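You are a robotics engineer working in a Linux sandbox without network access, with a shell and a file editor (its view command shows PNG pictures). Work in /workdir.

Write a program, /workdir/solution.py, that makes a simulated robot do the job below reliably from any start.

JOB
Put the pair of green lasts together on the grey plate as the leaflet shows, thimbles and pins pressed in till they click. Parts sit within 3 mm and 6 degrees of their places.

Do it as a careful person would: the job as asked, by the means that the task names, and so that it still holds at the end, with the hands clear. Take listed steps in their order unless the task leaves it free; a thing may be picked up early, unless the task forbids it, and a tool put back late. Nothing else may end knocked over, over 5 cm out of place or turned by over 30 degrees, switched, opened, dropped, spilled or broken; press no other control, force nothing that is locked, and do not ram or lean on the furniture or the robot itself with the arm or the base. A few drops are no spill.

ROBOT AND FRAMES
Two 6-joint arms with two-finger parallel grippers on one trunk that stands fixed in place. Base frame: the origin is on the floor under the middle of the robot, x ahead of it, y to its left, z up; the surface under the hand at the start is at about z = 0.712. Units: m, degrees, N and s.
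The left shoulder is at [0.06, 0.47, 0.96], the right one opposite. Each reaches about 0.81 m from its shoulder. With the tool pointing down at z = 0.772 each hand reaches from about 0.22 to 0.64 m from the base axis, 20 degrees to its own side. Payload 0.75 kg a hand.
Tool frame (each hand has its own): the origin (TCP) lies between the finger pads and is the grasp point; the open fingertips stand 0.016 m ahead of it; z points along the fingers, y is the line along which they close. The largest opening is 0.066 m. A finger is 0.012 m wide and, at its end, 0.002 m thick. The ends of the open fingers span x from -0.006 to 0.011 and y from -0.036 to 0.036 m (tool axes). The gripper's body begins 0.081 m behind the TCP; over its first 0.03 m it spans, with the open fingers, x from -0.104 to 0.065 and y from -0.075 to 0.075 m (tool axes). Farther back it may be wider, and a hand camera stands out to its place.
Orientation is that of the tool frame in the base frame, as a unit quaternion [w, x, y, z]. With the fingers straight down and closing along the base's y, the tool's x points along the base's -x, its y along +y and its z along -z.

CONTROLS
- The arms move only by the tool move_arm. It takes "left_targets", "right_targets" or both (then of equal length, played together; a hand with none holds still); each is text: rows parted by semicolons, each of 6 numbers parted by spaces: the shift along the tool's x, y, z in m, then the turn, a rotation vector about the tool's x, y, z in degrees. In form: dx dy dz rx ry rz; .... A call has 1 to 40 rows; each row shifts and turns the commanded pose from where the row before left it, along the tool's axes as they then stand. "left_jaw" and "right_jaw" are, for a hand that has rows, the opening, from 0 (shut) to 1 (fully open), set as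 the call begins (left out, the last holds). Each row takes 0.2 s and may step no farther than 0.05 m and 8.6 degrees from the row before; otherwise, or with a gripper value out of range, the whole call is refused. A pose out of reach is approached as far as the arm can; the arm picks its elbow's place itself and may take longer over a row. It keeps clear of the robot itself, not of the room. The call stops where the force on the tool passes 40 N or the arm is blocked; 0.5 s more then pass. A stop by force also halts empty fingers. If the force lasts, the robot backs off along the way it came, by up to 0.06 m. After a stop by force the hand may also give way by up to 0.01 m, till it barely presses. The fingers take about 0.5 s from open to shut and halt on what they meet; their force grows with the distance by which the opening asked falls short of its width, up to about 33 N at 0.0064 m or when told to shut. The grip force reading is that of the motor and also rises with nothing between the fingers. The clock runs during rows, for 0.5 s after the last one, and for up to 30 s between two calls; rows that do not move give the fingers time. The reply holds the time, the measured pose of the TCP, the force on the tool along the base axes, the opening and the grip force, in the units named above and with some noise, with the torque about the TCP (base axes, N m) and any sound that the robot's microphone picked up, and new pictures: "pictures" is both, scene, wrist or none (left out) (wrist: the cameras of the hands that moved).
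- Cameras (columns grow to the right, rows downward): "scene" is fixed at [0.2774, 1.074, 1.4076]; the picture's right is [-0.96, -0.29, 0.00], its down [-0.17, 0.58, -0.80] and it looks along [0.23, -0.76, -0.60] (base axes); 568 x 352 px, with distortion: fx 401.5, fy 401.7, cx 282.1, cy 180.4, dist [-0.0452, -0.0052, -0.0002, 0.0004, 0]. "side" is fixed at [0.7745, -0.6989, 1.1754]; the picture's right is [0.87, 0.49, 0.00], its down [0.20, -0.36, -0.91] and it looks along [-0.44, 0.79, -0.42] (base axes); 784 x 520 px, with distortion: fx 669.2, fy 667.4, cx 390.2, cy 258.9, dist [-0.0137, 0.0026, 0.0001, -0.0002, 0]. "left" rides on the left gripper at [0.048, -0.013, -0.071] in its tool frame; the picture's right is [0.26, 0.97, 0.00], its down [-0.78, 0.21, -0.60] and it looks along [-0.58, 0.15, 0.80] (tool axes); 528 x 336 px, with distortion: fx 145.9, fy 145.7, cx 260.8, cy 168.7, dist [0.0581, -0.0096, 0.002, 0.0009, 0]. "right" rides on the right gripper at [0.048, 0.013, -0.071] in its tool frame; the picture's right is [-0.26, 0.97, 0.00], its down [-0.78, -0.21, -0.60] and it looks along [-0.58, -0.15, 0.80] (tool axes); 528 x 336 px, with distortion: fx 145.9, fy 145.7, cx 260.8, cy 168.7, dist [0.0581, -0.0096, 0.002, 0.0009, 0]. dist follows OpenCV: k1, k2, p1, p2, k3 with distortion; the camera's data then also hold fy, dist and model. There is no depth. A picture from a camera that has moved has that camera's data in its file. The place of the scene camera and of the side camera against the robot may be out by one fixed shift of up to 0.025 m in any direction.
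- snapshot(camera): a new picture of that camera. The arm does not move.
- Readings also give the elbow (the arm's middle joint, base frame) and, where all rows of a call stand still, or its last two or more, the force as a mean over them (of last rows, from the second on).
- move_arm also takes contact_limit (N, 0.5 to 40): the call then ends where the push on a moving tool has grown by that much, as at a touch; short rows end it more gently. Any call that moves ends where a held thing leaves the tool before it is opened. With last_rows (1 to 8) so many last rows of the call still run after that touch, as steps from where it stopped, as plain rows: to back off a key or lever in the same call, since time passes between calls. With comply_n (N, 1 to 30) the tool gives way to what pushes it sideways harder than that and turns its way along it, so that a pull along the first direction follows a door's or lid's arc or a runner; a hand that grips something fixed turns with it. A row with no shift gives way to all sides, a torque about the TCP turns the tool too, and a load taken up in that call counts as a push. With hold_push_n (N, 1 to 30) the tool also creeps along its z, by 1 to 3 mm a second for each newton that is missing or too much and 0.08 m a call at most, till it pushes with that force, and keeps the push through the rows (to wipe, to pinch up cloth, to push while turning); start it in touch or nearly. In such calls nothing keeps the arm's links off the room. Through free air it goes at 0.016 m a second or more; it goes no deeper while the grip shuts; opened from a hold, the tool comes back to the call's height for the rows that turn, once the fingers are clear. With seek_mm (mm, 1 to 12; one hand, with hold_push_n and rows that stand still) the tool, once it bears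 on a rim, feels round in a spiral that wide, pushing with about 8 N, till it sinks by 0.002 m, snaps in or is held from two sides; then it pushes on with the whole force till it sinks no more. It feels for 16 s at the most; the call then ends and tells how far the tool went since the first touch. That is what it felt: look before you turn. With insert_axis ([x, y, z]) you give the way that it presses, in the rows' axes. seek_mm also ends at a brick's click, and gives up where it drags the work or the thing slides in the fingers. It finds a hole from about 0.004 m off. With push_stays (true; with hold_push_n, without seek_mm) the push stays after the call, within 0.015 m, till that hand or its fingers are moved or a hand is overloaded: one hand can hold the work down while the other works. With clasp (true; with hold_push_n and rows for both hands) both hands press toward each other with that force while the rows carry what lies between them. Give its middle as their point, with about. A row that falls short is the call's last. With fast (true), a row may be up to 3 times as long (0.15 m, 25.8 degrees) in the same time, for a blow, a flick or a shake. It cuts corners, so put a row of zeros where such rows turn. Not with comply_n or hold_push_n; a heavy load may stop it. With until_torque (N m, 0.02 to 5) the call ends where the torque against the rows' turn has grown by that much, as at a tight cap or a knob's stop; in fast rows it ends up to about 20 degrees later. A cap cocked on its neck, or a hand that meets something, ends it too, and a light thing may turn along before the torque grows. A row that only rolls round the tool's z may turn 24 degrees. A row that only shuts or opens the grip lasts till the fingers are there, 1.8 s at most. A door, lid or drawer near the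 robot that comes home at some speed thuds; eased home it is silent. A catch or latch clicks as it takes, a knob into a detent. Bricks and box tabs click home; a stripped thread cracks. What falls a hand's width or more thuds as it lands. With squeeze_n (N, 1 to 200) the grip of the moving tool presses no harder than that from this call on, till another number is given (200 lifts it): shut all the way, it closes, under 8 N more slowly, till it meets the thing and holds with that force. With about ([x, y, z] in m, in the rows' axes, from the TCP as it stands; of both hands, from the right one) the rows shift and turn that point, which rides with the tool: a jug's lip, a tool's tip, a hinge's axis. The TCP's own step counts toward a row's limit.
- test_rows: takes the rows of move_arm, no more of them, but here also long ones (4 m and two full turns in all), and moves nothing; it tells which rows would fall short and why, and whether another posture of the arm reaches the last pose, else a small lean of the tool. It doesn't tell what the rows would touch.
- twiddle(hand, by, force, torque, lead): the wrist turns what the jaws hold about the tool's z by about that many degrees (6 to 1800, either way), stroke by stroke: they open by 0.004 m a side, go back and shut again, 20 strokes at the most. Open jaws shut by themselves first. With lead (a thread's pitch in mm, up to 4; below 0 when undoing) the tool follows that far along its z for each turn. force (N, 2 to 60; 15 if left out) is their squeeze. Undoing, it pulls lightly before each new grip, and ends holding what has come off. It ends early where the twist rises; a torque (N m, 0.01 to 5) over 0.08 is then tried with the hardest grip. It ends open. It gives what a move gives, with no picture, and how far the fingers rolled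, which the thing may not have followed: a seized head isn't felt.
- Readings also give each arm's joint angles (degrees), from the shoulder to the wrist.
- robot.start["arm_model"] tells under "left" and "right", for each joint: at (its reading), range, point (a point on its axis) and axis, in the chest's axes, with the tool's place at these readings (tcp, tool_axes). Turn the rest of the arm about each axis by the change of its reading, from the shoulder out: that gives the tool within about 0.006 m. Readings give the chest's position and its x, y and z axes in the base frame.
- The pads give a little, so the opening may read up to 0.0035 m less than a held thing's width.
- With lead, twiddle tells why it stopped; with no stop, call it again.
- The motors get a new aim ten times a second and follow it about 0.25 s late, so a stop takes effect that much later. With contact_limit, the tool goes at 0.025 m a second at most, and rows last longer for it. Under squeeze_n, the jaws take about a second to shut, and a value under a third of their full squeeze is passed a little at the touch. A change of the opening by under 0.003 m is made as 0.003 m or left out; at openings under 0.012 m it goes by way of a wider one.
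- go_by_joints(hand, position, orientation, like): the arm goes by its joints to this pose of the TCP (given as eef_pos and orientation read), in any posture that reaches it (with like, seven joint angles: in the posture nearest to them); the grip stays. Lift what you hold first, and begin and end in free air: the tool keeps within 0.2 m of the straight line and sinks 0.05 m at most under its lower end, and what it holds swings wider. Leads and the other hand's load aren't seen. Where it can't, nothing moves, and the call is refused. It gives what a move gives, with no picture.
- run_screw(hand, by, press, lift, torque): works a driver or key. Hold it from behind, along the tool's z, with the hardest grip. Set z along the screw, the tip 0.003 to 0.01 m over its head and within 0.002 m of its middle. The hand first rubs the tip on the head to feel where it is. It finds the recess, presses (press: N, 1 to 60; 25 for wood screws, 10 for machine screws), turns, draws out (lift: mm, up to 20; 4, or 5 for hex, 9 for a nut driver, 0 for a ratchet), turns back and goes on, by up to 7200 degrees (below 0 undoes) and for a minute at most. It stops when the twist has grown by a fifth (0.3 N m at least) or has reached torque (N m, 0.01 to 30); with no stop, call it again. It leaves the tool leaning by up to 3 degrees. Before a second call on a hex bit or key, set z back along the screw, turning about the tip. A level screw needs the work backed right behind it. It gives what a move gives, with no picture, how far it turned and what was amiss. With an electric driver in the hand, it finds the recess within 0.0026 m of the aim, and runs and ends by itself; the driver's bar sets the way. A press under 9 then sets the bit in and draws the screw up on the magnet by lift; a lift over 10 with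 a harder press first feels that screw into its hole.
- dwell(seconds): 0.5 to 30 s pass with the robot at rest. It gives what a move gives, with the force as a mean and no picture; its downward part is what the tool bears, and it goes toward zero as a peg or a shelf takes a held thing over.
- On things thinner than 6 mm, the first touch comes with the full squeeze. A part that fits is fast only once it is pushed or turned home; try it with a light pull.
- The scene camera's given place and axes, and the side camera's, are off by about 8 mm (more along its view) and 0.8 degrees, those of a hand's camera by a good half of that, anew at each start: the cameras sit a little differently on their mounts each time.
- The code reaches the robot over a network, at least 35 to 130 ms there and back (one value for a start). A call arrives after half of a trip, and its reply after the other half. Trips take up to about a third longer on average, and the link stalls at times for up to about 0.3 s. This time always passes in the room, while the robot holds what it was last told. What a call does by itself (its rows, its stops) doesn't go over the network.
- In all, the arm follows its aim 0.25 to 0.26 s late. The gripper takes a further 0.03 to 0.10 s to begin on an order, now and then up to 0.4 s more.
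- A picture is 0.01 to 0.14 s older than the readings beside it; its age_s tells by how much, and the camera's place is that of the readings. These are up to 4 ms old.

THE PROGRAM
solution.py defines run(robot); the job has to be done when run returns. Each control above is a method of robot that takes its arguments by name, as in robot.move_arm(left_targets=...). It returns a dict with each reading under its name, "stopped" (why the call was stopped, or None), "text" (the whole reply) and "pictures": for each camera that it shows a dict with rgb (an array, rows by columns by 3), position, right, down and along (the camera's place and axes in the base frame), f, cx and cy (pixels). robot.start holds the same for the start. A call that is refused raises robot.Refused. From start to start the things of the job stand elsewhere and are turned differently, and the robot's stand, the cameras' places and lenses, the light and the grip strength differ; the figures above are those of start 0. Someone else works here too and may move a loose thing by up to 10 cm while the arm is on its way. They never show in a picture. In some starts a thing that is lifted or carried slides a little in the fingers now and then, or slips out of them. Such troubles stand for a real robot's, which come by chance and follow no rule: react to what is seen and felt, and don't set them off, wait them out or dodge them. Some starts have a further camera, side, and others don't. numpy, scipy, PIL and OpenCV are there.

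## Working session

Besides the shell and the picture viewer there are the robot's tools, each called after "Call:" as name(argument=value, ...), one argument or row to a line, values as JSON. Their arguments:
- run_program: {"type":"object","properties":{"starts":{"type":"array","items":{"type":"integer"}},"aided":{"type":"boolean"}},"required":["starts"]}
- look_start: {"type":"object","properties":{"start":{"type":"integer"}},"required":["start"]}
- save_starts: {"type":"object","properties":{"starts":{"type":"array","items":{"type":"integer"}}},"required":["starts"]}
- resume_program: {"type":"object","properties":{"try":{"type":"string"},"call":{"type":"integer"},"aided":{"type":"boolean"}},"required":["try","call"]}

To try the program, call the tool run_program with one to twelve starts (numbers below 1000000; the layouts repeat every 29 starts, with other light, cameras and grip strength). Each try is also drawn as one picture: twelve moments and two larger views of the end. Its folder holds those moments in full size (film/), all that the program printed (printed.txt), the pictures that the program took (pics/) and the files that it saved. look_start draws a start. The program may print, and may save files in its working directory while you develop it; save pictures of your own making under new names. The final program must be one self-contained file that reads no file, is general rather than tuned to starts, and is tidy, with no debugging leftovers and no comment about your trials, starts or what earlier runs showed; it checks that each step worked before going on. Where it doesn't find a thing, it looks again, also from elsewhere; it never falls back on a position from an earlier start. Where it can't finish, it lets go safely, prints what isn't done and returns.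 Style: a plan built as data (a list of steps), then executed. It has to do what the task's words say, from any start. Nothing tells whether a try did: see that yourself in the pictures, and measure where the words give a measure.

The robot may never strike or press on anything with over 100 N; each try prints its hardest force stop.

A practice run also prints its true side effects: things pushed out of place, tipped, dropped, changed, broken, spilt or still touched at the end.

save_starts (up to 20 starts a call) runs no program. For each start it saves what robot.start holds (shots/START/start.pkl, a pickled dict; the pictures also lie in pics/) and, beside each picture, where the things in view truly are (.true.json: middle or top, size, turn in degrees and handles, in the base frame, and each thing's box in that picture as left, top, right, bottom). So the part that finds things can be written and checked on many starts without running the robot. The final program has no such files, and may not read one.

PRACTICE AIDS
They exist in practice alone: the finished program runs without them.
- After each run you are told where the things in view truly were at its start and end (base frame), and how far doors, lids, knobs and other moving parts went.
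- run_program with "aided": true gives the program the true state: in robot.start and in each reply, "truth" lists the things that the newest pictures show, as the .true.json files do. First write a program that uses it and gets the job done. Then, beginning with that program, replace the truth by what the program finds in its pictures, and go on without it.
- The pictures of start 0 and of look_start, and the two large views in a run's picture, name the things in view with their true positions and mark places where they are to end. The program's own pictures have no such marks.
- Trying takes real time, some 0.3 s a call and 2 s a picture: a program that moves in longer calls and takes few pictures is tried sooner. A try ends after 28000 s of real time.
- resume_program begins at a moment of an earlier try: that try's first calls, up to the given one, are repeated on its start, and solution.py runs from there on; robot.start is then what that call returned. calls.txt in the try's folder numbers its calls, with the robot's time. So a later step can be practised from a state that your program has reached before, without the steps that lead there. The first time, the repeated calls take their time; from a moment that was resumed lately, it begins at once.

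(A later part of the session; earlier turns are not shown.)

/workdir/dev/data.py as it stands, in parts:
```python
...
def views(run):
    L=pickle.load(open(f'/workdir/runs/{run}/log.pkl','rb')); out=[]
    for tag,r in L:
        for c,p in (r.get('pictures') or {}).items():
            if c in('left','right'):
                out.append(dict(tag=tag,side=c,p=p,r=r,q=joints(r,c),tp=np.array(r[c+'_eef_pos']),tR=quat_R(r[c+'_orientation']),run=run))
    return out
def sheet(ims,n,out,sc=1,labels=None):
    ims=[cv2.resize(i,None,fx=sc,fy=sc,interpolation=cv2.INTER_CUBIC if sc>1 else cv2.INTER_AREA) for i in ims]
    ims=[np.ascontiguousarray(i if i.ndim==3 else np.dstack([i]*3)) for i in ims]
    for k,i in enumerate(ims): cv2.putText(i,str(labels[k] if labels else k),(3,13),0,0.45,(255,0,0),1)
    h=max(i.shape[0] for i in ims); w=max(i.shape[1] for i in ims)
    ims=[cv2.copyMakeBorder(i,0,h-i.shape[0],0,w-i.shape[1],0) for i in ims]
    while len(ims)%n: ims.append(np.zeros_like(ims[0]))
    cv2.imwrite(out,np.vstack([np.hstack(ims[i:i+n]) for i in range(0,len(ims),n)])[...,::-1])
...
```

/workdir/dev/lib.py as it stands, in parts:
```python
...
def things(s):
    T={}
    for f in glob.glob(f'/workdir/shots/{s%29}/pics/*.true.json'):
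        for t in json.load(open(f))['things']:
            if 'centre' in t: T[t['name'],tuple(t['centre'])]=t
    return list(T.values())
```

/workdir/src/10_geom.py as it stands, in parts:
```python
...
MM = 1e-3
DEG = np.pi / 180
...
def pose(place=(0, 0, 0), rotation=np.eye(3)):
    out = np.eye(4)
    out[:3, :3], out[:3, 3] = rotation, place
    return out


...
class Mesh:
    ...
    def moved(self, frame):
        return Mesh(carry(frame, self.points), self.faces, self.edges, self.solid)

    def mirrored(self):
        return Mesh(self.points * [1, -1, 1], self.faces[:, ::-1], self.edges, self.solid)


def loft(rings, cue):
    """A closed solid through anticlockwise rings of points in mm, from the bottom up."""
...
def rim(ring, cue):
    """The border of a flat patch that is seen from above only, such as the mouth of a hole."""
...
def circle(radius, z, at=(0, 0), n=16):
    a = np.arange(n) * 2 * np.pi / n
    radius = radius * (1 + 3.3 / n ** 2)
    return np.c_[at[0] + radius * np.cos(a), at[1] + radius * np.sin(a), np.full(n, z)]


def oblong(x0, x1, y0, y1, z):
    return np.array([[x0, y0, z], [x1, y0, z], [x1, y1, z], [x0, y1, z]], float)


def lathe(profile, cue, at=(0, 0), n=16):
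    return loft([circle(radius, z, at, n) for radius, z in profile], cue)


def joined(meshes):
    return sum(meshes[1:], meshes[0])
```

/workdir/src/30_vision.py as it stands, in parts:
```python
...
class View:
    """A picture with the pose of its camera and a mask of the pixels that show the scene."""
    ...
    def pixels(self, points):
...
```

```bash
cd /workdir; cat dev/scan.py; cat tmp/finger.py; cat tmp/small.py; cat tmp/plate2.py; cat solution.py | head -50; ls start0 start0/pics
```

```text
exec(open('/workdir/dev/lib.py').read())
from functools import lru_cache
import cams
def scans():
    out=[]
    for run in('006_start11','005_start0'):
        for v in cams.calibrated(run):
            if v['tag'] in('start','leaf'): continue
            v['view']=View(v['p'],pose(v['pc'],v['Rc'])); v['view'].free[v['mask']]=0; v['things']=v['r'].get('truth') or things(0); out.append(v)
    return out
def refine(build,th0,sth,items,sigs,reg=None,dcam=(.0015,.006),dobj=(.0005,.0005,.006),far=.2,box=(60,25,468,150),W=None,dz=None):
    """items: name->(key, frame_of(truth)); build(th,key)->mesh"""
    W=W or scans(); V=[];O=[];C=[];objs={}; N=len(th0); build=lru_cache(3000)(build)
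    for v in W:
        for t in v['things']:
            if t['name'] not in items: continue
            c=np.array(t['centre']); uv=v['view'].pixels(c)
            if (c-v['pc'])@v['Rc'][:,2]<.02 or np.linalg.norm(c-v['pc'])>far or not(box[0]<uv[0]<box[2] and box[1]<uv[1]<box[3]): continue
            key=(v['run'],t['name'],tuple(c))
            if key not in objs: objs[key]=len(O); O.append(items[t['name']][1](t))
            if not C or C[-1] is not v: C.append(v)
            V.append(dict(v,key=items[t['name']][0],o=objs[key],cam=len(C)-1,uv=uv))
    x=np.r_[th0,np.zeros(3*len(O)+6*len(C))]; M=N+3*len(O)
    for i,v in enumerate(C): x[M+6*i:][:6]=v.get('d',0)
    x0=x.copy()
    def state(x,v):
        e=x[N+3*v['o']:][:3]; cam=v['view'].camera
        return build(tuple(x[:N]),v['key']),cam@inverse(nudged(cam,x[M+6*v['cam']:][:6]))@nudged(O[v['o']],np.r_[e[:2],0,0,0,e[2]])
    sg=np.r_[sth,np.tile(dobj,len(O)),np.tile([dcam[0]]*3+[dcam[1]]*3,len(C))]
    if reg is not None: reg=np.c_[reg,np.zeros((len(reg),len(x)-N))]
    for v in V:
        mesh,T=state(x,v); cam=v['view'].camera; L=lever(T[:3,3]-cam[:3,3])
        f=best_fit(v['view'],mesh,T,L@spread(dcam[0]*1e3,dcam[1]/DEG)@L.T+spread(.3,.3))
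        if f.quality>.3: x[M+6*v['cam']:][:6]=step_to(cam,nudged(O[v['o']],np.zeros(6))@inverse(f.frame)@cam)
    idx=lambda v:list(range(N))+list(range(N+3*v['o'],N+3*v['o']+3))+list(range(M+6*v['cam'],M+6*v['cam']+6))
    print(len(V),'sightings',len(O),'objects')
    x,s=gn(V,x,capprior(x0,sg,reg),state,idx,sigs)
    print('objects',x[N:M].reshape(-1,3)*[1e3,1e3,57.3]); print('cams',(x[M:].reshape(-1,6)*[1e3,1e3,1e3,57.3,57.3,57.3]).std(0))
    for i,v in enumerate(C): v['dfit']=x[M+6*i:][:6]
    return x[:N],s[:N],V
def crops(V,r,sc,n,out,N=24):
    V=sorted(V,key=lambda v:-len(v['line'].cues))[:N]
    sheet([draw(v['view'],[v['line']],sc,(v['uv'][0]-r,v['uv'][1]-r,v['uv'][0]+r,v['uv'][1]+r)) for v in V],n,out,1,[v['i'] for v in V])
exec(open('/workdir/dev/lib.py').read())
from functools import lru_cache
import fit0
N=13
@lru_cache(400)
def finger(th,o):
    a=np.array(th[:12]).reshape(3,4); zs=[-50,-12,th[12]]
    m=loft([oblong(x0,x1,o*500+y0,o*500+y1,z) for (x0,x1,y0,y1),z in zip(a,zs)],'dark'); return m+m.mirrored()
th0=np.r_[np.array([[-24.2,22.9,6.7,27],[-11,14.4,3.1,14],[-.8,8.5,.5,2.4]]).ravel(),16]
V=[v for v in D.views('007_start11') if v['tag']=='jaw' and v['r'][v['side']+'_opening']>.003]
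for v in V: v['g']=0+(v['side']=='right'); v['o']=v['r'][v['side']+'_opening']
G=[fit0.mount(V[1]),fit0.mount(V[0])]
for s in range(29):
    if s==11: continue
    for v in fit0.shots(s): v['g']=len(G); v['o']=.066; G.append(fit0.mount(v)); V.append(v)
G=[pose(p,R) for R,p in G]
x=np.r_[th0,np.zeros(6*len(G))]
def state(x,v): return finger(tuple(x[:N]),v['o']),inverse(nudged(G[v['g']],x[N+6*v['g']:][:6]))
for v in V: v['view']=View(v['p'],np.eye(4)); v['keep']=lambda X:(X[:,2]>-.048)&((X[:,2]>-.012)|(X[:,0]<0))
sg=np.r_[[3]*12,3,np.tile([.003]*3+[.006]*3,len(G))]
ps=lambda v:list(range(N+6*v['g'],N+6+6*v['g']))
x,s=gn(V,x,capprior(x.copy(),sg),state,lambda v:list(range(N))+ps(v),(14,12,10,8,6,5,5,4,3,2,2,1.5,1.5,1,1,1,.7,.7),wt=.4)
print(x[:12].reshape(3,4),x[12],s[:N])
d=x[N:].reshape(-1,6)*[1e3,1e3,1e3,57.3,57.3,57.3]; print(d[:4],d.mean(0),d.std(0)); print(np.array([v['w'] for v in V]))
pickle.dump([nudged(g,x[N+6*i:][:6]) for i,g in enumerate(G)],open('tmp/mounts.pkl','wb'))
exec(open('/workdir/dev/scan.py').read())
W=scans(); fb=lambda t:flat(*t['centre'][:2],t['yaw'])
def thimble(th,key):
    r,rt,zt,fr,fh,hr=th
    return lathe([(rt,-16),(r,-16+zt),(r,16-fh),(fr,16-fh),(fr,16)],'any')+rim(circle(hr,16),'dark')
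th0=[5.4,3.5,3,7.8,2,3.5]
lie=lambda t,a:pose(t['centre'][:2]+[TABLE+.0067],about('z',a)@about('y',85.3))
best={}
for v in W:
  for t in v['things']:
    if t['name']=='steel thimble' and np.linalg.norm(t['centre']-v['pc'])<.2 and v['view'].shows(np.array([t['centre']]))[0]:
      A=t['yaw']+np.r_[np.arange(70,111,5),np.arange(70,111,5)+180]
      b=best.setdefault(tuple(t['centre']),[A,0]); b[1]=b[1]+np.array([max(0,best_fit(v['view'],thimble(th0,0),lie(t,a),spread(1.2,.5),tries=1).worth) for a in A])
for k,(A,s) in best.items(): print(k,A[0]-70,A[s.argmax()],s)
ft=lambda t:lie(t,best[tuple(t['centre'])][0][best[tuple(t['centre'])][1].argmax()]) if tuple(t['centre']) in best else lie(t,0)
th,s,V=refine(thimble,th0,[1,1,1,.3,1,1],{'steel thimble':(0,ft)},(2,2,1.5,1.5,1,1,1,.8,.8,.7,.7),W=W,far=.2,box=(30,8,498,190),dobj=(.0005,.0005,.05))
print(th,s); crops(V,36,4,6,f'tmp/a.png',6)
def rack(th,key):
    l,w,h,hx,hr=th
    return loft([oblong(-l,l,-w,w,z) for z in(0,h)],'brass')+joined([rim(circle(hr,h,(s*hx,0)),'dark') for s in(-1,1)])
th,s,V=refine(rack,[85,15,22,66,6],[.3,.3,.3,3,1],{'pin rack':(0,lambda t:flat(*t['centre'][:2],t['yaw']+90))},(3,2,2,1.5,1.5,1,1,1,.8,.8,.7,.7),W=W,far=.17,box=(30,8,498,190))
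print(th,s); crops(V,72,2,6,f'tmp/b.png',6)
import sys; sys.path.insert(0,'dev'); sys.path.insert(0,'tmp')
from fit0 import *
from plate import plate
th,P=pickle.load(open('tmp/plate.pkl','rb'))
VV=[];PP=[];MM=[];CC=[]
for run,c in(('006_start11',[.354,.02,.712]),('005_start0',[.454,.02,.712]),('004_start0',[.454,.02,.712])):
  V=views(run); M={s:fmask([v for v in V if v['side']==s]) for s in('left','right')}
  for i,v in enumerate(V):
    if v['tag'] not in('plate','pocket','start'): continue
    p=v['p']; best=None; m=plate(th); pegs=[s for s in m if s.cue=='brass']
    for trial in range(14):
        R=cam_R(p).T; t=R@(np.array(c)-p['position'])
        dR=rv(np.random.randn(3)*2); R=dR@R; t=dR@t+np.random.randn(3)*.004
        r=fit_pose(p,pegs,R,t,(12,9,6,4,3,2),M[v['side']],prior=(.02,.1))
        r=fit_pose(p,m,*r[:2],(2,1.5,1,.8,.8),M[v['side']],prior=(.02,.1))
        sc=r[2]+r[3]['w'][r[3]['cue']==3].mean() if r[2] else 0
        if best is None or sc>best[0]: best=sc,r
    print(i,round(best[0],2),end='; '); v['i']=i; v['c']=np.array(c)
    if best[0]>1.25: VV.append(v);PP.append(best[1][:2]);MM.append(M[v['side']])
th,s=bundle(VV,plate,th,[.003]*len(th),PP,MM,(1,1,.8,.8,.7,.7,.7))
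print('\n',th*1e3,[round(float(v['rms']),2) for v in VV])
pickle.dump((th,VV,PP),open('tmp/plate2.pkl','wb'))
import pickle, time
import numpy as np, cv2
from scipy.spatial.transform import Rotation as Rot
np.set_printoptions(precision=4, suppress=True, linewidth=160)

def quat_R(q): return Rot.from_quat([q[1], q[2], q[3], q[0]]).as_matrix()
def rv(v): return Rot.from_rotvec(np.radians(v)).as_matrix()
def logR(R): return np.degrees(Rot.from_matrix(R).as_rotvec())
DOWN = np.diag([-1., 1., -1.])
def down(yaw=0., pitch=0.): return rv([0, 0, yaw]) @ DOWN @ rv([0, pitch, 0])
LOG = []
def keep(tag, r):
    LOG.append((tag, r))
def dump(name='log.pkl'):
    pickle.dump(LOG, open(name, 'wb'))

class Arm:
    def __init__(s, robot, side):
        s.robot, s.side = robot, side
        s.take(robot.start)
        s.cp, s.cR = s.p.copy(), s.R.copy()
    def take(s, r):
        s.r = r
        s.p = np.array(r[s.side + '_eef_pos']); s.R = quat_R(r[s.side + '_orientation'])
    def rows(s, p, R, step=0.03, turn=7., n=None):
        w = logR(s.cR.T @ R)
        if n is None: n = int(max(1, np.ceil(np.linalg.norm(p - s.cp) / step), np.ceil(np.linalg.norm(w) / turn)))
        out = []; Rk = s.cR
        for k in range(n):
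            out.append(np.r_[Rk.T @ (p - s.cp) / n, w / n]); Rk = Rk @ rv(w / n)
        return out
    def go(s, p, R, jaw=None, still=1, tag='', step=0.03, turn=7., **kw):
        p = np.array(p, float)
        rows = s.rows(p, R, step, turn) + [np.zeros(6)] * still
        a = {s.side + '_targets': '; '.join(' '.join(f'{v:.5f}' for v in r) for r in rows)}
        if jaw is not None: a[s.side + '_jaw'] = jaw
        r = s.robot.move_arm(**a, **kw)
        s.cp, s.cR = p, R; s.take(r); r['cmd'] = (s.side, p, R); keep(tag, r)
        print(tag, s.side, 'cmd', p, 'err mm', (s.p - p) * 1e3, 'rot', logR(s.R @ R.T).round(1), 'F', r[s.side + '_ft_force'], 'op', r[s.side + '_opening'], r['stopped'])
        return r
    def snap(s, tag='', cam=None):
        r = s.robot.snapshot(camera=cam or s.side); keep(tag, r); return r

def cam_K(p): return np.array([[p['f'], 0, p['cx']], [0, p['fy'], p['cy']], [0, 0, 1.]])
def cam_R(p):
    u, _, vt = np.linalg.svd(np.array([p['right'], p['down'], p['along']]).T); return u @ vt
def rays(p, uv):
    n = cv2.undistortPointsIter(np.array(uv, float).reshape(-1, 1, 2), cam_K(p), np.array(p['dist'], float), None, None, (3, 50, 1e-9)).reshape(-1, 2)
    return np.c_[n, np.ones(len(n))]
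def on_plane(p, uv, z):
start0:
pics

start0/pics:
000_left.json
000_left.png
000_right.json
000_right.png
000_scene.json
000_scene.png
000_side.json
000_side.png
```

View /workdir/start0/pics/000_scene.png

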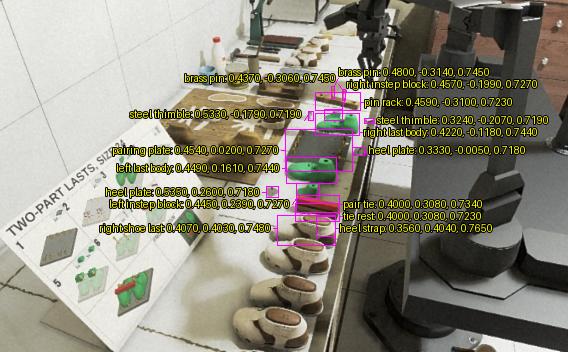

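View /workdir/start0/pics/000_side.png

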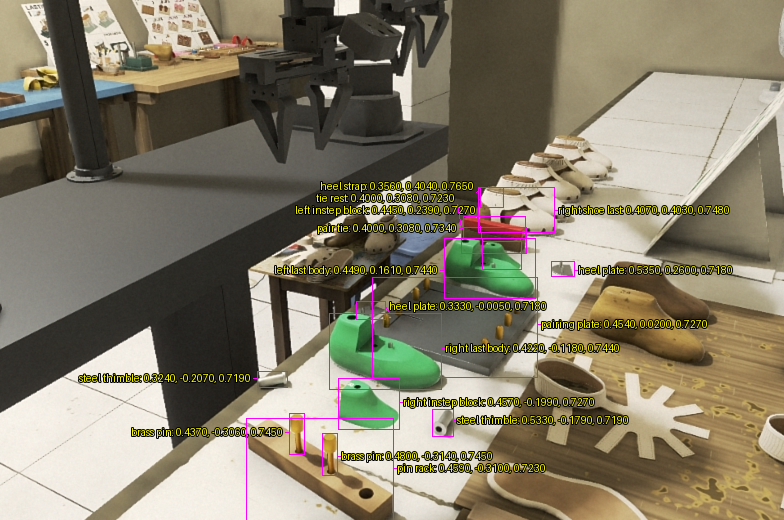

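View /workdir/start0/pics/000_right.png

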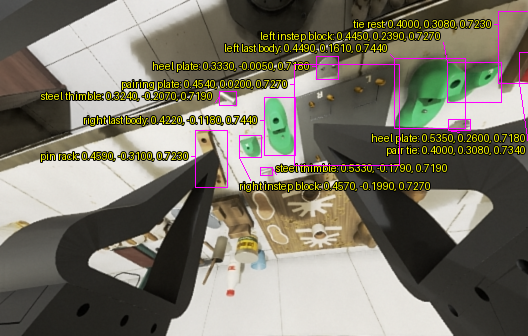

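```bash
cd /workdir; cat > tmp/lay3.py <<'E'
exec(open('/workdir/dev/lib.py').read())
short={'left last body':'LB','right last body':'RB','left instep block':'LK','right instep block':'RK','heel plate':'H','steel thimble':'T','pin rack':'RA','pair tie':'TI'}
for s in range(29):
    T=things(s); p=[t for t in T if t['name']=='pairing plate'][0]['centre']
    o=f"{s:2d} P{p[0]*100:.0f},{p[1]*100:.0f} "
    for n,k in short.items():
        for t in T:
            if t['name']==n: o+=f"{k}({(t['centre'][0]-p[0])*100:.0f},{(t['centre'][1]-p[1])*100:.0f},{t['yaw']:.0f}) "
    print(o)
E
python3 tmp/lay3.py; cat start0/pics/000_right.json; cat dev/cams.py; python3 -c "
import json;print(json.dumps(json.load(open('shots/0/pics/000_right.true.json')))[:1500])"
```

```text
 0 P45,2 LB(-1,14,1) RB(-3,-14,1) LK(-1,22,3) RK(0,-22,1) H(8,24,24) H(-12,-2,-8) T(8,-20,14) T(-13,-23,143) RA(1,-33,-101) TI(-5,29,-2) 
{"position": [0.2834, -0.113, 1.0571], "right": [0.2558, 0.9666, -0.0125], "down": [0.7799, -0.1987, 0.5935], "along": [0.5713, -0.1615, -0.8047], "f": 145.9, "cx": 260.8, "cy": 168.7, "fy": 145.7, "dist": [0.0581, -0.0096, 0.002, 0.0009, 0], "model": "radial", "age_s": 0.042}from fit0 import *
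from scipy.optimize import least_squares
import os
FING=np.array([[-.83,8.45,.49,2.41,16.35],[-10.95,14.43,3.09,14.07,-12],[-24.22,22.92,6.67,26.94,-50]])*1e-3
def fingers(o):
    out=[]
    for s in(-1,1):
        rings=[np.c_[rect(x0,x1,s*(o/2+y0),s*(o/2+y1)),[z]*4] for x0,x1,y0,y1,z in FING]
        out.append(Solid([np.tile(rings[0].mean(0),(4,1))]+rings+[np.tile(rings[-1].mean(0),(4,1))],'dark'))
    return out
def calibrated(run):
    f=f'/workdir/tmp/cal_{run}.pkl'; V=views(run)
    for i,v in enumerate(V): v['i']=i
    if not os.path.exists(f):
        th,VV,PP=pickle.load(open('/workdir/tmp/plate2.pkl','rb')); fx,G=pickle.load(open('/workdir/tmp/finger.pkl','rb')); st=int(run.split('start')[1]); out={}
        for side in('left','right'):
            g={11:0,0:2}[st]+(side=='right'); d=fx[13+6*g:][:6]; mR,mp=rvr(d[3:])@G[g][0],G[g][1]+d[:3]
            D=[(qfine(v['r'],side),v['c']-R.T@t,R.T) for v,(R,t) in zip(VV,PP) if v['side']==side and v['run'].endswith(f'start{st}') and v['tag']!='start']
            def cam(x,q):
                p,R=fk(side,q+x[:6]); return p+R@(mp+x[6:9]*1e-3),R@rv(x[9:12])@mR
            def res(x):
                return np.r_[np.ravel([np.r_[(cam(x,q)[0]-pc)*1e3,logR(cam(x,q)[1]@Rc.T)*3] for q,pc,Rc in D]),x[:6]*.2,x[6:9]*1,x[9:12]*3]
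            r=least_squares(res,np.zeros(12),loss='soft_l1'); e=r.fun[:6*len(D)].reshape(-1,6)/[1,1,1,3,3,3]; print(run,side,r.x.round(2),np.sqrt((e**2).mean(0)).round(2))
            for v in V:
                if v['side']==side: out[v['i']]=cam(r.x,qfine(v['r'],side))+(mR,mp)
        pickle.dump(out,open(f,'wb'))
    out=pickle.load(open(f,'rb')); M={s:fmask([v for v in V if v['side']==s]) for s in('left','right')}
    for v in V: v['pc'],v['Rc'],v['mR'],v['mp']=out[v['i']]; v['mask']=M[v['side']]
    return V
def truth(v,name,near=None):
    c=[t for t in v['r']['truth'] if t['name']==name]
    if near is not None: c.sort(key=lambda t:np.linalg.norm(np.array(t['centre'][:2])-near))
    return c[0] if c else None
def ortho_obj(v,c,yaw,x0,x1,y0,y1,z,res=.00025):
    X,Y=np.meshgrid(np.arange(x0,x1,res),np.arange(y1,y0,-res))
    P=np.stack([X,Y,np.full_like(X,z)],-1).reshape(-1,3)@Rz(yaw).T+[c[0],c[1],.712]
    uv=proj(v['p'],(P-v['pc'])@v['Rc']).reshape(*X.shape,2).astype(np.float32)
    im=cv2.remap(v['p']['rgb'],uv[...,0],uv[...,1],cv2.INTER_CUBIC)
    for x in np.arange(np.ceil(x0*100),x1*100)/100: cv2.line(im,(int((x-x0)/res),0),(int((x-x0)/res),im.shape[0] if abs(x)<1e-6 else 8),(255,0,0))
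    for y in np.arange(np.ceil(y0*100),y1*100)/100: cv2.line(im,(0,int((y1-y)/res)),(im.shape[1] if abs(y)<1e-6 else 8,int((y1-y)/res)),(255,0,0))
    return im
{"time_s": 0.0, "things": [{"name": "heel plate", "centre": [0.535, 0.26, 0.718], "size": [0.032, 0.04, 0.013], "yaw": 24.0, "tilt": 0, "foot_top_z": [0.712, 0.725], "box": [448, 119, 470, 130]}, {"name": "left last body", "centre": [0.449, 0.161, 0.744], "size": [0.145, 0.06, 0.063], "yaw": 1.0, "tilt": 0, "foot_top_z": [0.712, 0.775], "box": [394, 58, 465, 128]}, {"name": "left instep block", "centre": [0.445, 0.239, 0.727], "size": [0.062, 0.047, 0.031], "yaw": 3.0, "tilt": 0, "foot_top_z": [0.712, 0.743], "box": [447, 62, 501, 102]}, {"name": "heel plate", "centre": [0.333, -0.005, 0.718], "size": [0.032, 0.04, 0.013], "yaw": -8.0, "tilt": 0, "foot_top_z": [0.712, 0.725], "box": [316, 56, 338, 79]}, {"name": "right last body", "centre": [0.422, -0.118, 0.744], "size": [0.145, 0.06, 0.063], "yaw": 1.0, "tilt": 0, "foot_top_z": [0.712, 0.775], "box": [264, 97, 295, 155]}, {"name": "right instep block", "centre": [0.457, -0.199, 0.727], "size": [0.062, 0.047, 0.031], "yaw": 1.0, "tilt": 0, "foot_top_z": [0.712, 0.743], "box": [239, 135, 261, 157]}, {"name": "pair tie", "centre": [0.4, 0.308, 0.734], "size": [0.108, 0.016, 0.036], "yaw": -2.0, "tilt": 0, "foot_top_z": [0.716, 0.752], "box": [519, 52, 538, 83]}, {"name": "steel thimble", "centre": [0.533, -0.179, 0.719], "size": [0.016, 0.016, 0.032], "yaw": 14.0, "tilt": 86, "foot_top_z": [0.707, 0.73], "box": [260, 167, 272, 175]}, {"name": "brass pin", "centre": [0.437, -0.306, 0.745], "size": [0.013, 0.013, 0.059], "yaw": Traceback (most recent call last):
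  File "/workdir/tmp/lay3.py", line 4, in <module>
    T=things(s); p=[t for t in T if t['name']=='pairing plate'][0]['centre']
                   ~~~~~~~~~~~~~~~~~~~~~~~~~~~~~~~~~~~~~~~~~~~~^^^
IndexError: list index out of range
```

```bash
cd /workdir; cat > tmp/t.py <<'E'
exec(open('/workdir/dev/lib.py').read())
V=D.views('006_start11'); print([(i,v['tag'],v['side']) for i,v in enumerate(V)])
sel=V[2::6][:9]
sheet([v['p']['rgb'] for v in sel],3,'tmp/a.png')
E
python3 tmp/t.py
```

```text
[(0, 'start', 'right'), (1, 'start', 'left'), (2, 'plate', 'left'), (3, 'plate', 'left'), (4, 'plate', 'left'), (5, 'plate', 'left'), (6, 'plate', 'left'), (7, 'plate', 'left'), (8, 'plate', 'left'), (9, 'plate', 'left'), (10, 'plate', 'left'), (11, 'plate', 'left'), (12, 'plate', 'left'), (13, 'plate', 'left'), (14, 'lbody', 'left'), (15, 'lbody', 'left'), (16, 'lbody', 'left'), (17, 'lbody', 'left'), (18, 'lbody', 'left'), (19, 'lbody', 'left'), (20, 'lbody', 'left'), (21, 'lbody', 'left'), (22, 'lbody', 'left'), (23, 'lblock', 'left'), (24, 'lblock', 'left'), (25, 'lblock', 'left'), (26, 'lblock', 'left'), (27, 'lblock', 'left'), (28, 'lblock', 'left'), (29, 'lblock', 'left'), (30, 'lblock', 'left'), (31, 'lblock', 'left'), (32, 'tie', 'left'), (33, 'tie', 'left'), (34, 'tie', 'left'), (35, 'tie', 'left'), (36, 'plate', 'right'), (37, 'plate', 'right'), (38, 'plate', 'right'), (39, 'plate', 'right'), (40, 'plate', 'right'), (41, 'plate', 'right'), (42, 'plate', 'right'), (43, 'plate', 'right'), (44, 'plate', 'right'), (45, 'plate', 'right'), (46, 'plate', 'right'), (47, 'rbody', 'right'), (48, 'rbody', 'right'), (49, 'rbody', 'right'), (50, 'rbody', 'right'), (51, 'rbody', 'right'), (52, 'rbody', 'right'), (53, 'rbody', 'right'), (54, 'rbody', 'right'), (55, 'rbody', 'right'), (56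, 'rbody', 'right'), (57, 'rblock', 'right'), (58, 'rblock', 'right'), (59, 'rblock', 'right'), (60, 'rblock', 'right'), (61, 'rblock', 'right'), (62, 'rblock', 'right'), (63, 'rblock', 'right'), (64, 'rblock', 'right'), (65, 'rblock', 'right'), (66, 'rblock', 'right'), (67, 'pins', 'right'), (68, 'pins', 'right'), (69, 'pins', 'right'), (70, 'pins', 'right')]
```

View /workdir/tmp/a.png

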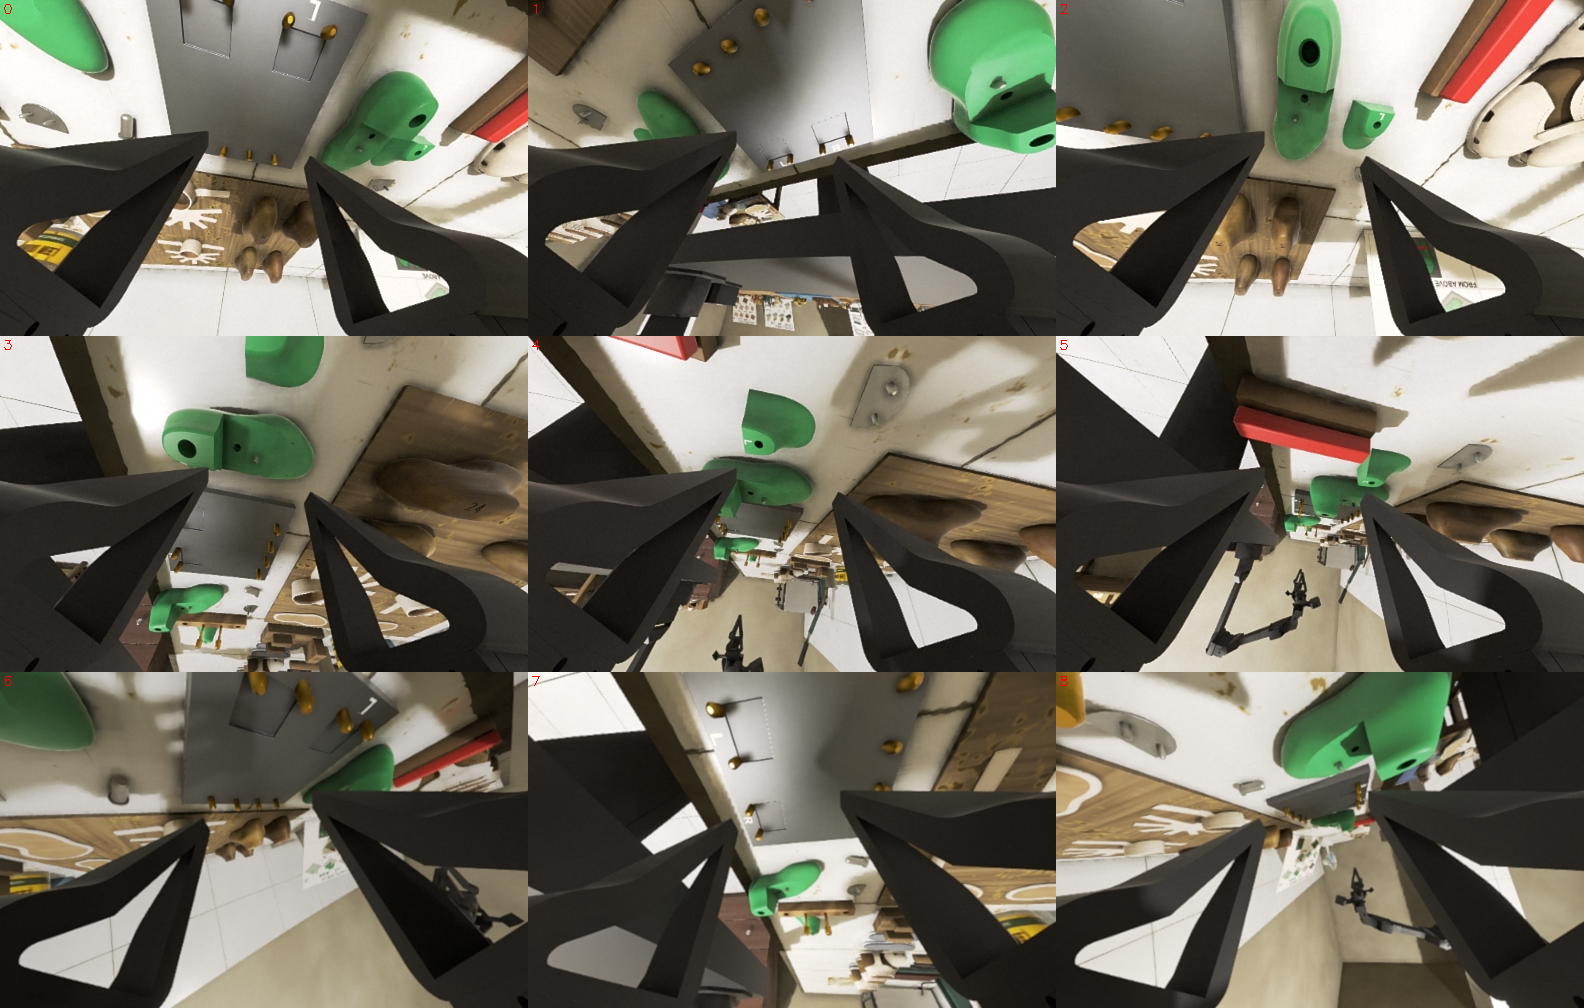

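```bash
cd /workdir; ls shots shots/1 shots/1/pics; cat tmp/lay.py | head -30; ls -R runs/003_start1 | head -30
```

```text
shots:
0
1
10
11
12
13
14
15
16
17
18
19
2
20
21
22
23
24
25
26
27
28
3
4
5
6
7
8
9

shots/1:
pics
start.pkl

shots/1/pics:
000_left.json
000_left.png
000_left.true.json
000_right.json
000_right.png
000_right.true.json
000_scene.json
000_scene.png
000_scene.true.json
000_side.json
000_side.png
000_side.true.json
import json,glob,pickle
for s in range(29):
    th={}
    for f in glob.glob(f'shots/{s}/pics/*.true.json'):
        for t in json.load(open(f))['things']:
            if 'size' in t: th[(t['name'],tuple(t['centre']))]=t
    d=pickle.load(open(f'shots/{s}/start.pkl','rb'))
    print('== start',s,list(d['pictures']),d['left_eef_pos'],d['right_eef_pos'],d['chest position'],d['chest axes'][0])
    for k in sorted(th):
        t=th[k]
        if s<4: print('   ',t['name'],t['centre'],t['size'],t['yaw'],t['tilt'],t['foot_top_z'])
    if s>=4: print('   ','; '.join(f"{''.join(w[:2] for w in th[k]['name'].split())} {th[k]['centre'][0]:.3f},{th[k]['centre'][1]:.3f},{th[k]['yaw']:.0f}"+(f"/{th[k]['tilt']}" if th[k]['tilt'] else '') for k in sorted(th)), 'z',[th[k]['foot_top_z'][0] for k in th if k[0]=='pairing plate'])
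runs/003_start1:
pics

runs/003_start1/pics:
000_left.json
000_left.png
000_right.json
000_right.png
000_scene.json
000_scene.png
000_side.json
000_side.png
```

```bash
cd /workdir; cat > tmp/lay3.py <<'E'
exec(open('/workdir/dev/lib.py').read())
short={'left last body':'LB','right last body':'RB','left instep block':'LK','right instep block':'RK','heel plate':'H','steel thimble':'T','pin rack':'RA','pair tie':'TI'}
for s in range(29):
    T=things(s); p=[t for t in T if 'plate' in t['name'] and 'heel' not in t['name']]
    if not p: print(s,sorted({t['name'] for t in T})); continue
    nm=p[0]['name'];p=p[0]['centre']
    o=f"{s:2d} P{p[0]*100:.0f},{p[1]*100:.0f} "
    for n,k in short.items():
        for t in T:
            if t['name']==n: o+=f"{k}({(t['centre'][0]-p[0])*100:.0f},{(t['centre'][1]-p[1])*100:.0f},{t['yaw']:.0f}) "
    print(o)
E
python3 tmp/lay3.py; python3 - <<'E'
import pickle,numpy as np
for s in range(29):
    d=pickle.load(open(f'/workdir/shots/{s}/start.pkl','rb'))
    print(s,list(d['pictures']),d['left_eef_pos'],d['right_eef_pos'],d['chest position'],d['pictures']['scene']['position'])
E
```

```text
 0 P45,2 LB(-1,14,1) RB(-3,-14,1) LK(-1,22,3) RK(0,-22,1) H(8,24,24) H(-12,-2,-8) T(8,-20,14) T(-13,-23,143) RA(1,-33,-101) TI(-5,29,-2) 
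1 ['brass pin', 'heel plate', 'heel strap', 'left instep block', 'left last body', 'left shoe last', 'pair tie', 'right instep block', 'right last body', 'right shoe last', 'steel thimble', 'tie rest']
 2 P45,12 LB(-1,15,-6) RB(3,-18,95) LK(-11,25,10) RK(-6,-20,14) H(-2,23,-136) H(-7,-40,112) T(3,-36,-80) T(-8,-13,120) RA(2,-30,-85) TI(1,29,5) 
 3 P45,7 LB(-2,15,-8) RB(1,-14,1) LK(-9,24,-5) RK(-7,-23,1) H(8,23,38) H(3,-22,170) T(-3,-43,112) T(-12,-31,-152) TI(-1,29,-1) 
 4 P35,2 LB(-5,16,4) RB(4,-16,-1) LK(-6,26,18) RK(7,-40,-14) H(2,24,-9) H(-9,-13,165) T(-10,-23,169) T(-0,-24,159) RA(0,-30,-90) TI(6,31,0) 
 5 P40,-8 LB(2,16,4) RB(0,-15,0) LK(4,24,4) RK(-12,-22,-91) H(-11,15,39) H(6,-25,-94) T(-1,-44,-152) T(-2,-23,172) RA(1,-33,-85) TI(-3,31,6) 
 6 P40,-3 LB(3,16,-2) RB(-4,-15,6) LK(-9,21,-77) RK(-4,-23,2) H(6,22,-2) H(3,-38,120) T(-12,-37,-95) T(-9,-41,98) RA(-0,-30,-89) TI(-4,29,11) 
 7 P45,2 LB(-1,14,-3) RB(1,-14,-174) LK(-4,23,15) RK(5,-34,-80) H(6,27,-144) H(9,-23,-47) T(-11,-19,157) T(-1,-36,127) TI(-3,29,-6) 
 8 P40,7 LB(1,15,-2) RB(-2,-18,9) LK(-11,16,99) RK(5,-36,-149) H(-2,22,147) H(-9,-41,55) T(-7,-34,-113) T(-13,-24,85) RA(3,-28,-88) TI(-0,29,2) 
 9 P45,2 LB(-2,14,2) RB(-4,-15,0) LK(-8,23,1) RK(10,-40,97) H(7,22,35) H(9,-21,-20) T(-6,-21,172) T(0,-43,-173) TI(1,29,5) 
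10 P40,-3 LB(3,16,11) RB(3,-20,19) LK(-6,26,11) RK(-7,-37,48) H(4,24,-65) H(-9,-13,-70) T(-10,-22,118) T(0,-38,-141) RA(0,-30,-90) TI(7,30,0) 
11 P35,2 LB(1,16,2) RB(-5,-18,16) LK(3,23,2) RK(-2,-37,138) H(10,27,-169) H(8,-24,-11) T(7,-14,-114) T(-11,-28,155) RA(0,-30,-90) TI(-8,28,-1) 
12 P40,7 LB(1,15,-12) RB(-0,-14,-3) LK(-12,26,-108) RK(2,-24,14) H(5,24,93) H(10,-26,10) T(-1,-40,-92) T(-9,-40,119) TI(4,30,4) 
13 P45,-3 LB(1,16,3) RB(1,-14,1) LK(-2,23,5) RK(4,-42,-26) H(-13,11,-76) H(-4,-21,56) T(-11,-16,106) T(-11,-23,-147) RA(-1,-29,-92) TI(3,30,7) 
14 P40,2 LB(1,18,-8) RB(0,-16,5) LK(-12,16,94) RK(-5,-23,0) H(-12,26,-31) H(3,-43,153) T(1,-26,-120) T(11,-24,138) RA(0,-30,-90) TI(-2,30,11) 
15 P40,12 LB(1,15,1) RB(0,-15,0) LK(-5,23,9) RK(0,-23,14) H(2,23,121) H(-13,-19,-51) T(-7,-25,122) T(1,-40,-141) TI(0,30,13) 
16 P40,-3 LB(-4,14,-2) RB(1,-15,-4) LK(-9,23,77) RK(-5,-23,0) H(10,27,-6) H(-11,-15,-63) T(8,-39,-103) T(6,-35,-122) TI(-6,30,2) 
17 ['brass pin', 'heel plate', 'heel strap', 'left instep block', 'left last body', 'pair tie', 'right instep block', 'right last body', 'right lasted sandal', 'right shoe last', 'steel thimble', 'tie rest']
18 P45,-8 LB(1,16,-1) RB(2,-15,2) LK(-3,24,5) RK(-3,-23,22) H(6,24,27) H(9,-24,34) T(-11,-28,-91) T(12,-37,180) RA(0,-30,-90) TI(3,30,4) 
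19 P30,7 LB(-4,14,180) RB(2,-15,-2) LK(-4,22,4) RK(-9,-23,17) H(7,21,-16) H(-9,-36,-66) T(5,-39,113) T(7,-34,-158) RA(0,-30,-90) TI(-3,31,1) 
20 P45,2 LB(-0,14,2) RB(-2,-14,4) LK(1,23,-172) RK(-1,-22,-7) H(-9,23,-24) H(-6,-39,73) T(-13,-15,-150) T(10,-13,80) TI(1,30,7) 
21 P40,2 LB(-0,14,175) RB(4,-18,-35) LK(-11,24,68) RK(-12,-22,-88) H(8,23,-92) H(-9,-36,-65) T(-10,-43,-100) T(12,-36,-83) TI(9,30,6) 
22 P40,-8 LB(3,15,3) RB(2,-15,6) LK(-4,24,-1) RK(0,-23,10) H(4,23,67) H(-11,-19,-81) T(2,-35,134) T(-8,-37,147) RA(0,-30,-90) TI(-1,30,-8) 
23 P40,7 LB(2,14,-1) RB(3,-16,4) LK(-8,23,166) RK(9,-38,4) H(-11,13,180) H(-11,-14,-59) T(-8,-23,-149) T(9,-23,-79) RA(-0,-29,-100) TI(-4,29,4) 
24 P35,7 LB(5,15,-179) RB(-6,-14,-178) LK(-9,18,-171) RK(10,-17,-87) H(1,22,72) H(-5,-38,-63) T(-5,-21,133) T(12,-5,-179) RA(1,-30,-95) TI(-3,28,12) 
25 P45,7 LB(3,15,-9) RB(-1,-15,7) LK(-11,23,63) RK(10,-37,-2) H(10,23,-92) H(-12,-24,48) T(-13,-11,-113) T(10,-18,146) RA(2,-28,-75) TI(9,29,3) 
26 P50,-8 LB(-2,15,5) RB(-2,-19,-14) LK(1,23,15) RK(6,-43,-176) H(10,21,95) H(-13,-8,46) T(10,-17,-131) T(-1,-37,-87) RA(-2,-28,-98) TI(3,30,-9) 
27 P45,-3 LB(-6,14,4) RB(-2,-14,0) LK(7,20,37) RK(1,-22,-151) H(-3,22,-92) H(-4,-38,166) T(8,-16,-174) T(-12,-12,154) RA(0,-30,-90) TI(6,31,-9) 
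28 P50,2 LB(4,16,180) RB(2,-15,-3) LK(-13,23,80) RK(-7,-22,173) H(9,26,-134) H(10,-37,44) T(-5,-38,-113) T(3,-37,-174) RA(-1,-30,-86) TI(-0,28,30) 
0 ['scene', 'right', 'left', 'side'] [0.3213, 0.1494, 1.0382] [0.3312, -0.1259, 0.9867] [-0.0001, 0.0001, 0.9601] [0.2774 1.074  1.4076]
1 ['scene', 'right', 'left', 'side'] [0.4149, 0.2222, 0.9562] [0.3344, -0.1168, 1.0022] [-0.0, -0.0001, 0.96] [ 0.7999 -0.3758  1.5503]
2 ['scene', 'right', 'left', 'side'] [0.4283, 0.3144, 1.0304] [0.2869, -0.0361, 0.9217] [-0.0, -0.0001, 0.9601] [ 0.2997 -0.3802  1.6697]
3 ['scene', 'right', 'left', 'side'] [0.4404, 0.2832, 0.9614] [0.3349, -0.1165, 1.0337] [-0.0001, 0.0001, 0.96] [0.206  1.1281 1.3885]
4 ['scene', 'right', 'left', 'side'] [0.3201, 0.1518, 1.0159] [0.3885, -0.1547, 0.9655] [0.0, 0.0, 0.9601] [-0.1557  0.7461  1.653 ]
5 ['scene', 'right', 'left', 'side'] [0.3507, 0.0471, 0.963] [0.4181, -0.3357, 0.9733] [-0.0001, -0.0, 0.9599] [-0.3097  0.8923  1.7195]
6 ['scene', 'right', 'left', 'side'] [0.3913, 0.1472, 0.9674] [0.3763, -0.1807, 0.9705] [-0.0, 0.0001, 0.9601] [-0.2839  0.582   1.4958]
7 ['scene', 'right', 'left', 'side'] [0.3659, 0.2014, 0.9649] [0.3263, -0.1372, 1.0321] [-0.0, 0.0001, 0.9601] [-0.1404  1.2262  1.622 ]
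8 ['scene', 'right', 'left', 'side'] [0.3686, 0.1965, 0.9666] [0.3456, -0.0767, 0.9861] [0.0001, 0.0001, 0.9601] [-0.2763 -0.521   1.376 ]
9 ['scene', 'right', 'left', 'side'] [0.3685, 0.199, 0.9903] [0.279, -0.0771, 1.0471] [-0.0001, -0.0001, 0.9601] [ 0.9705 -0.7902  1.7861]
10 ['scene', 'right', 'left', 'side'] [0.3316, 0.1245, 1.0044] [0.4076, -0.2171, 0.9518] [0.0, 0.0001, 0.9601] [-0.0962  0.9023  1.9408]
11 ['scene', 'right', 'left', 'side'] [0.3882, 0.1544, 0.9815] [0.3855, -0.1616, 0.9582] [0.0001, 0.0, 0.9601] [ 0.5899 -0.4714  1.6515]
12 ['scene', 'right', 'left', 'side'] [0.3756, 0.2642, 0.9945] [0.2829, -0.0631, 1.047] [0.0001, 0.0001, 0.9602] [0.0209 1.0314 1.4582]
13 ['scene', 'right', 'left', 'side'] [0.3269, 0.136, 0.9926] [0.3546, -0.2217, 0.9888] [0.0, -0.0001, 0.96] [-0.6573  1.1071  1.912 ]
14 ['scene', 'right', 'left', 'side'] [0.3225, 0.1466, 1.0331] [0.3295, -0.1296, 0.9916] [0.0001, 0.0, 0.9599] [-0.4307  0.8598  1.8238]
15 ['scene', 'right', 'left', 'side'] [0.3634, 0.3492, 1.0262] [0.2887, -0.0131, 0.9917] [0.0001, 0.0001, 0.9599] [ 0.7559 -0.2501  1.6634]
16 ['scene', 'right', 'left', 'side'] [0.3992, 0.1239, 0.9504] [0.3751, -0.1843, 1.0085] [-0.0001, -0.0001, 0.9601] [-0.3628  0.4661  1.4903]
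17 ['scene', 'right', 'left', 'side'] [0.3975, 0.2845, 0.9527] [0.3436, -0.0865, 1.0148] [-0.0, 0.0001, 0.9599] [ 0.7749 -0.5764  1.3895]
18 ['scene', 'right', 'left', 'side'] [0.3416, 0.0926, 1.0273] [0.3734, -0.1887, 1.0237] [-0.0001, 0.0, 0.9601] [0.2967 0.8899 1.3946]
19 ['scene', 'right', 'left', 'side'] [0.4581, 0.3037, 0.9966] [0.2834, -0.0616, 1.0158] [-0.0001, -0.0, 0.9601] [ 0.4829 -0.9224  1.632 ]
20 ['scene', 'right', 'left', 'side'] [0.3775, 0.18, 0.9732] [0.3389, -0.1017, 1.003] [0.0, -0.0, 0.9599] [ 0.5893 -0.7109  1.3893]
21 ['scene', 'right', 'left', 'side'] [0.365, 0.204, 0.9558] [0.3275, -0.1343, 1.0471] [-0.0001, 0.0, 0.9599] [-0.3569  0.9086  1.7486]
22 ['scene', 'right', 'left', 'side'] [0.3504, 0.0527, 1.0322] [0.4358, -0.3333, 0.9985] [-0.0, -0.0, 0.96] [0.8883 0.0524 1.6768]
23 ['scene', 'right', 'left', 'side'] [0.4738, 0.3331, 1.0013] [0.4025, -0.1123, 0.966] [0.0002, 0.0, 0.96] [-0.2008 -0.4202  1.515 ]
24 ['scene', 'right', 'left', 'side'] [0.4338, 0.2408, 0.9494] [0.3424, -0.0894, 0.9968] [-0.0, 0.0, 0.96] [0.0023 0.9818 1.4951]
25 ['scene', 'right', 'left', 'side'] [0.3674, 0.1997, 1.0228] [0.3467, -0.0707, 0.9625] [0.0, -0.0002, 0.96] [0.9641 0.7206 1.5349]
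26 ['scene', 'right', 'left', 'side'] [0.3497, 0.0587, 1.0277] [0.3985, -0.2929, 1.0316] [-0.0001, 0.0001, 0.9599] [0.9971 0.4514 1.6142]
27 ['scene', 'right', 'left', 'side'] [0.3239, 0.1435, 1.0313] [0.3539, -0.2224, 1.0171] [-0.0, 0.0001, 0.9599] [-0.0072  0.8326  1.3876]
28 ['scene', 'right', 'left', 'side'] [0.3266, 0.1366, 1.0021] [0.3306, -0.1268, 1.0147] [-0.0001, 0.0001, 0.9601] [ 0.369  -0.7004  1.4223]
```

```bash
cd /workdir; cat > src/20_models.py <<'E'


# ---------------------------------------------------------------- shapes of the parts, in mm

# Level sections of the left last: height, back, front, four sine and three cosine terms of its side.
LAST_SECTIONS = [
    (0, -56.5, 66.4, 25.4, 1.3, 3.4, -3.8, -0.4, -3.2, -3.0),
    (7, -71.5, 72.4, 27.2, 2.9, 3.1, -3.2, 0.3, -3.5, -3.4),
    (14, -73.2, 71.1, 27.5, 3.3, 3.0, -2.3, 0.0, -3.9, -3.3),
    (21, -72.7, 63.6, 26.8, 2.7, 3.1, -2.1, 0.5, -2.9, -2.7),
    (27, -71.3, 49.6, 26.4, 1.4, 3.1, -1.0, 1.0, -1.4, -1.7),
    (32.5, -70.0, 37.1, 26.0, 0.4, 2.9, -0.1, 1.1, -0.3, -0.8),
    (39, -67.3, 24.9, 23.8, -0.1, 2.3, 0.2, 1.0, -0.1, -0.1),
    (47, -64.0, 14.8, 19.5, -0.2, 2.0, 0.1, 1.0, -0.1, -0.1),
    (55, -61.2, 8.8, 16.7, -0.2, 1.9, 0.0, 1.0, 0.0, -0.2),
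    (63.2, -57.1, 3.1, 13.4, 0.1, 1.2, 0.1, 1.1, -0.1, 0.0)]
CUT, STEP, CROWN = -22.74, 32.5, 63.2
BORE, PIN_HOLE, DOWEL = (-41.0, 1.3), (-10.05, 1.3), (8.26, -4.84)
PLATE_TOP = 12.26
PEGS = [(-69.87, 25.03), (-69.87, 61.42), (72.7, 18.5), (70.04, 56.1)]
FINGER_SECTIONS = np.array([(-66, -31, 29, 8.0, 33), (-50, -24.6, 22.9, 6.61, 27),
                            (-12, -10.94, 14.71, 2.84, 14.26), (16.45, -0.77, 8.92, 0.15, 2.12)])


def last_section(z, back, front, *terms):
    """A ring of 40 points, of which the first 23 lie ahead of the cut."""
    cut = np.arccos((2 * CUT - back - front) / (front - back))
    a = np.r_[np.linspace(-cut, cut, 22, endpoint=False), np.linspace(cut, 2 * np.pi - cut, 18, endpoint=False)]
    side = np.c_[np.sin(np.outer(a, [1, 2, 3, 4])), np.cos(np.outer(a, [0, 1, 2]))] @ terms
    return np.c_[(back + front) / 2 + (front - back) / 2 * np.cos(a), side, np.full(40, z)]


def body_mesh():
    rings = np.array([last_section(*section) for section in LAST_SECTIONS])
    heel = rings[5:].copy()
    heel[0] += (heel[1] - heel[0]) * 0.01
    heel[:, :23] = np.linspace(heel[:, 0], heel[:, 22], 23, axis=1)
    return (loft(np.r_[rings[:6], heel], "green") + rim(circle(6.05, CROWN, BORE), "dark") + rim(circle(3.3, STEP, PIN_HOLE), "dark")
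            + lathe([(2.6, STEP), (2.6, STEP + 5.5), (1.6, STEP + 6.5)], "bare", DOWEL, 10))


def block_mesh():
    rings = [last_section(*section)[:23] for section in LAST_SECTIONS[5:]]
    return (loft(rings, "green") + rim(circle(3.55, CROWN, PIN_HOLE), "dark")).moved(pose((0, 0, -STEP * MM)))


def heel_mesh():
    a = np.linspace(90, 270, 19) * DEG
    c = np.cos(a)
    edge = np.c_[15.87 + 32.01 * c, np.sin(a) * (20.07 - 2.73 * c + 4.4 * c ** 2 - 1.84 * c ** 4)]
    studs = [lathe([(2.32, 2.2), (2.32, 11.7), (1.4, 13.1)], "any", (-0.48, y), 10) for y in (-10.23, 10.23)]
    return joined([loft([np.c_[edge, np.full(19, z)] for z in (0, 2.2)], "any")] + studs)


def thimble_mesh():
    return lathe([(3.8, -16), (5.65, -13.5), (5.65, 13), (7.8, 13), (7.8, 16)], "any") + rim(circle(3.45, 16), "dark")


def pin_mesh():
    return lathe([(1.3, -44), (2.5, -42), (2.5, 0), (6.15, 0), (6.15, 13), (4.5, 15)], "brass", n=12)


def tie_mesh():
    pegs = [lathe([(1.5, -22), (2.7, -20), (2.7, 0)], "any", (x, 0), 10) for x in (-43.3, 43.3)]
    return joined([box(53.5, 7.75, 14, "red")] + pegs)


def rack_mesh():
    return joined([box(85.5, 14.6, 21.7, "brass")] + [rim(circle(6.55, 21.7, (x, 0)), "dark") for x in (-66.6, 66.6)])


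def plate_mesh():
    pegs = joined([lathe([(3.89, PLATE_TOP), (3.89, 25.94), (2.09, 30)], "brass", at, 10) for at in PEGS])
    return box(88, 90, PLATE_TOP, "dark") + rim(oblong(-88, 88, -90, 90, PLATE_TOP), "any") + pegs + pegs.mirrored()


def finger_rings(opening, levels):
    """Sections of the finger on the tool's +y side at the given depths."""
    x0, x1, y0, y1 = (np.interp(levels, FINGER_SECTIONS[:, 0], column) for column in FINGER_SECTIONS.T[1:])
    half = opening / MM / 2
    return np.array([oblong(*section) for section in zip(x0, x1, y0 + half, y1 + half, levels)])
E
cat >> src/10_geom.py <<'E'


def box(half_x, half_y, height, cue):
    return loft([oblong(-half_x, half_x, -half_y, half_y, z) for z in (0, height)], cue)
E
cat > tmp/t.py <<'E'
exec(open('/workdir/dev/lib.py').read())
M=pickle.load(open('tmp/mounts.pkl','rb'))
V=[v for v in D.views('007_start11') if v['tag']=='jaw']
ims=[]
for v in V[::max(1,len(V)//8)][:9]:
    o=v['r'][v['side']+'_opening']; view=View(v['p'],M[0+(v['side']=='right')])
    R=finger_rings(o,np.linspace(-66,16.45,24))*MM
    m=np.zeros(view.free.shape,np.uint8)
    for s in(1,-1):
        px=view.pixels(R*[1,s,1])
        for a,b in zip(px[:-1],px[1:]): cv2.fillConvexPoly(m,cv2.convexHull(np.r_[a,b].round().astype(np.int32)),1)
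    im=(255*(v['p']['rgb']/255)**.5).astype(np.uint8); c,_=cv2.findContours(m,cv2.RETR_LIST,cv2.CHAIN_APPROX_NONE); cv2.drawContours(im,c,-1,(255,0,255),1); ims.append(im)
sheet(ims,3,'tmp/a.png')
E
python3 tmp/t.py
```

```text
(no output)
```

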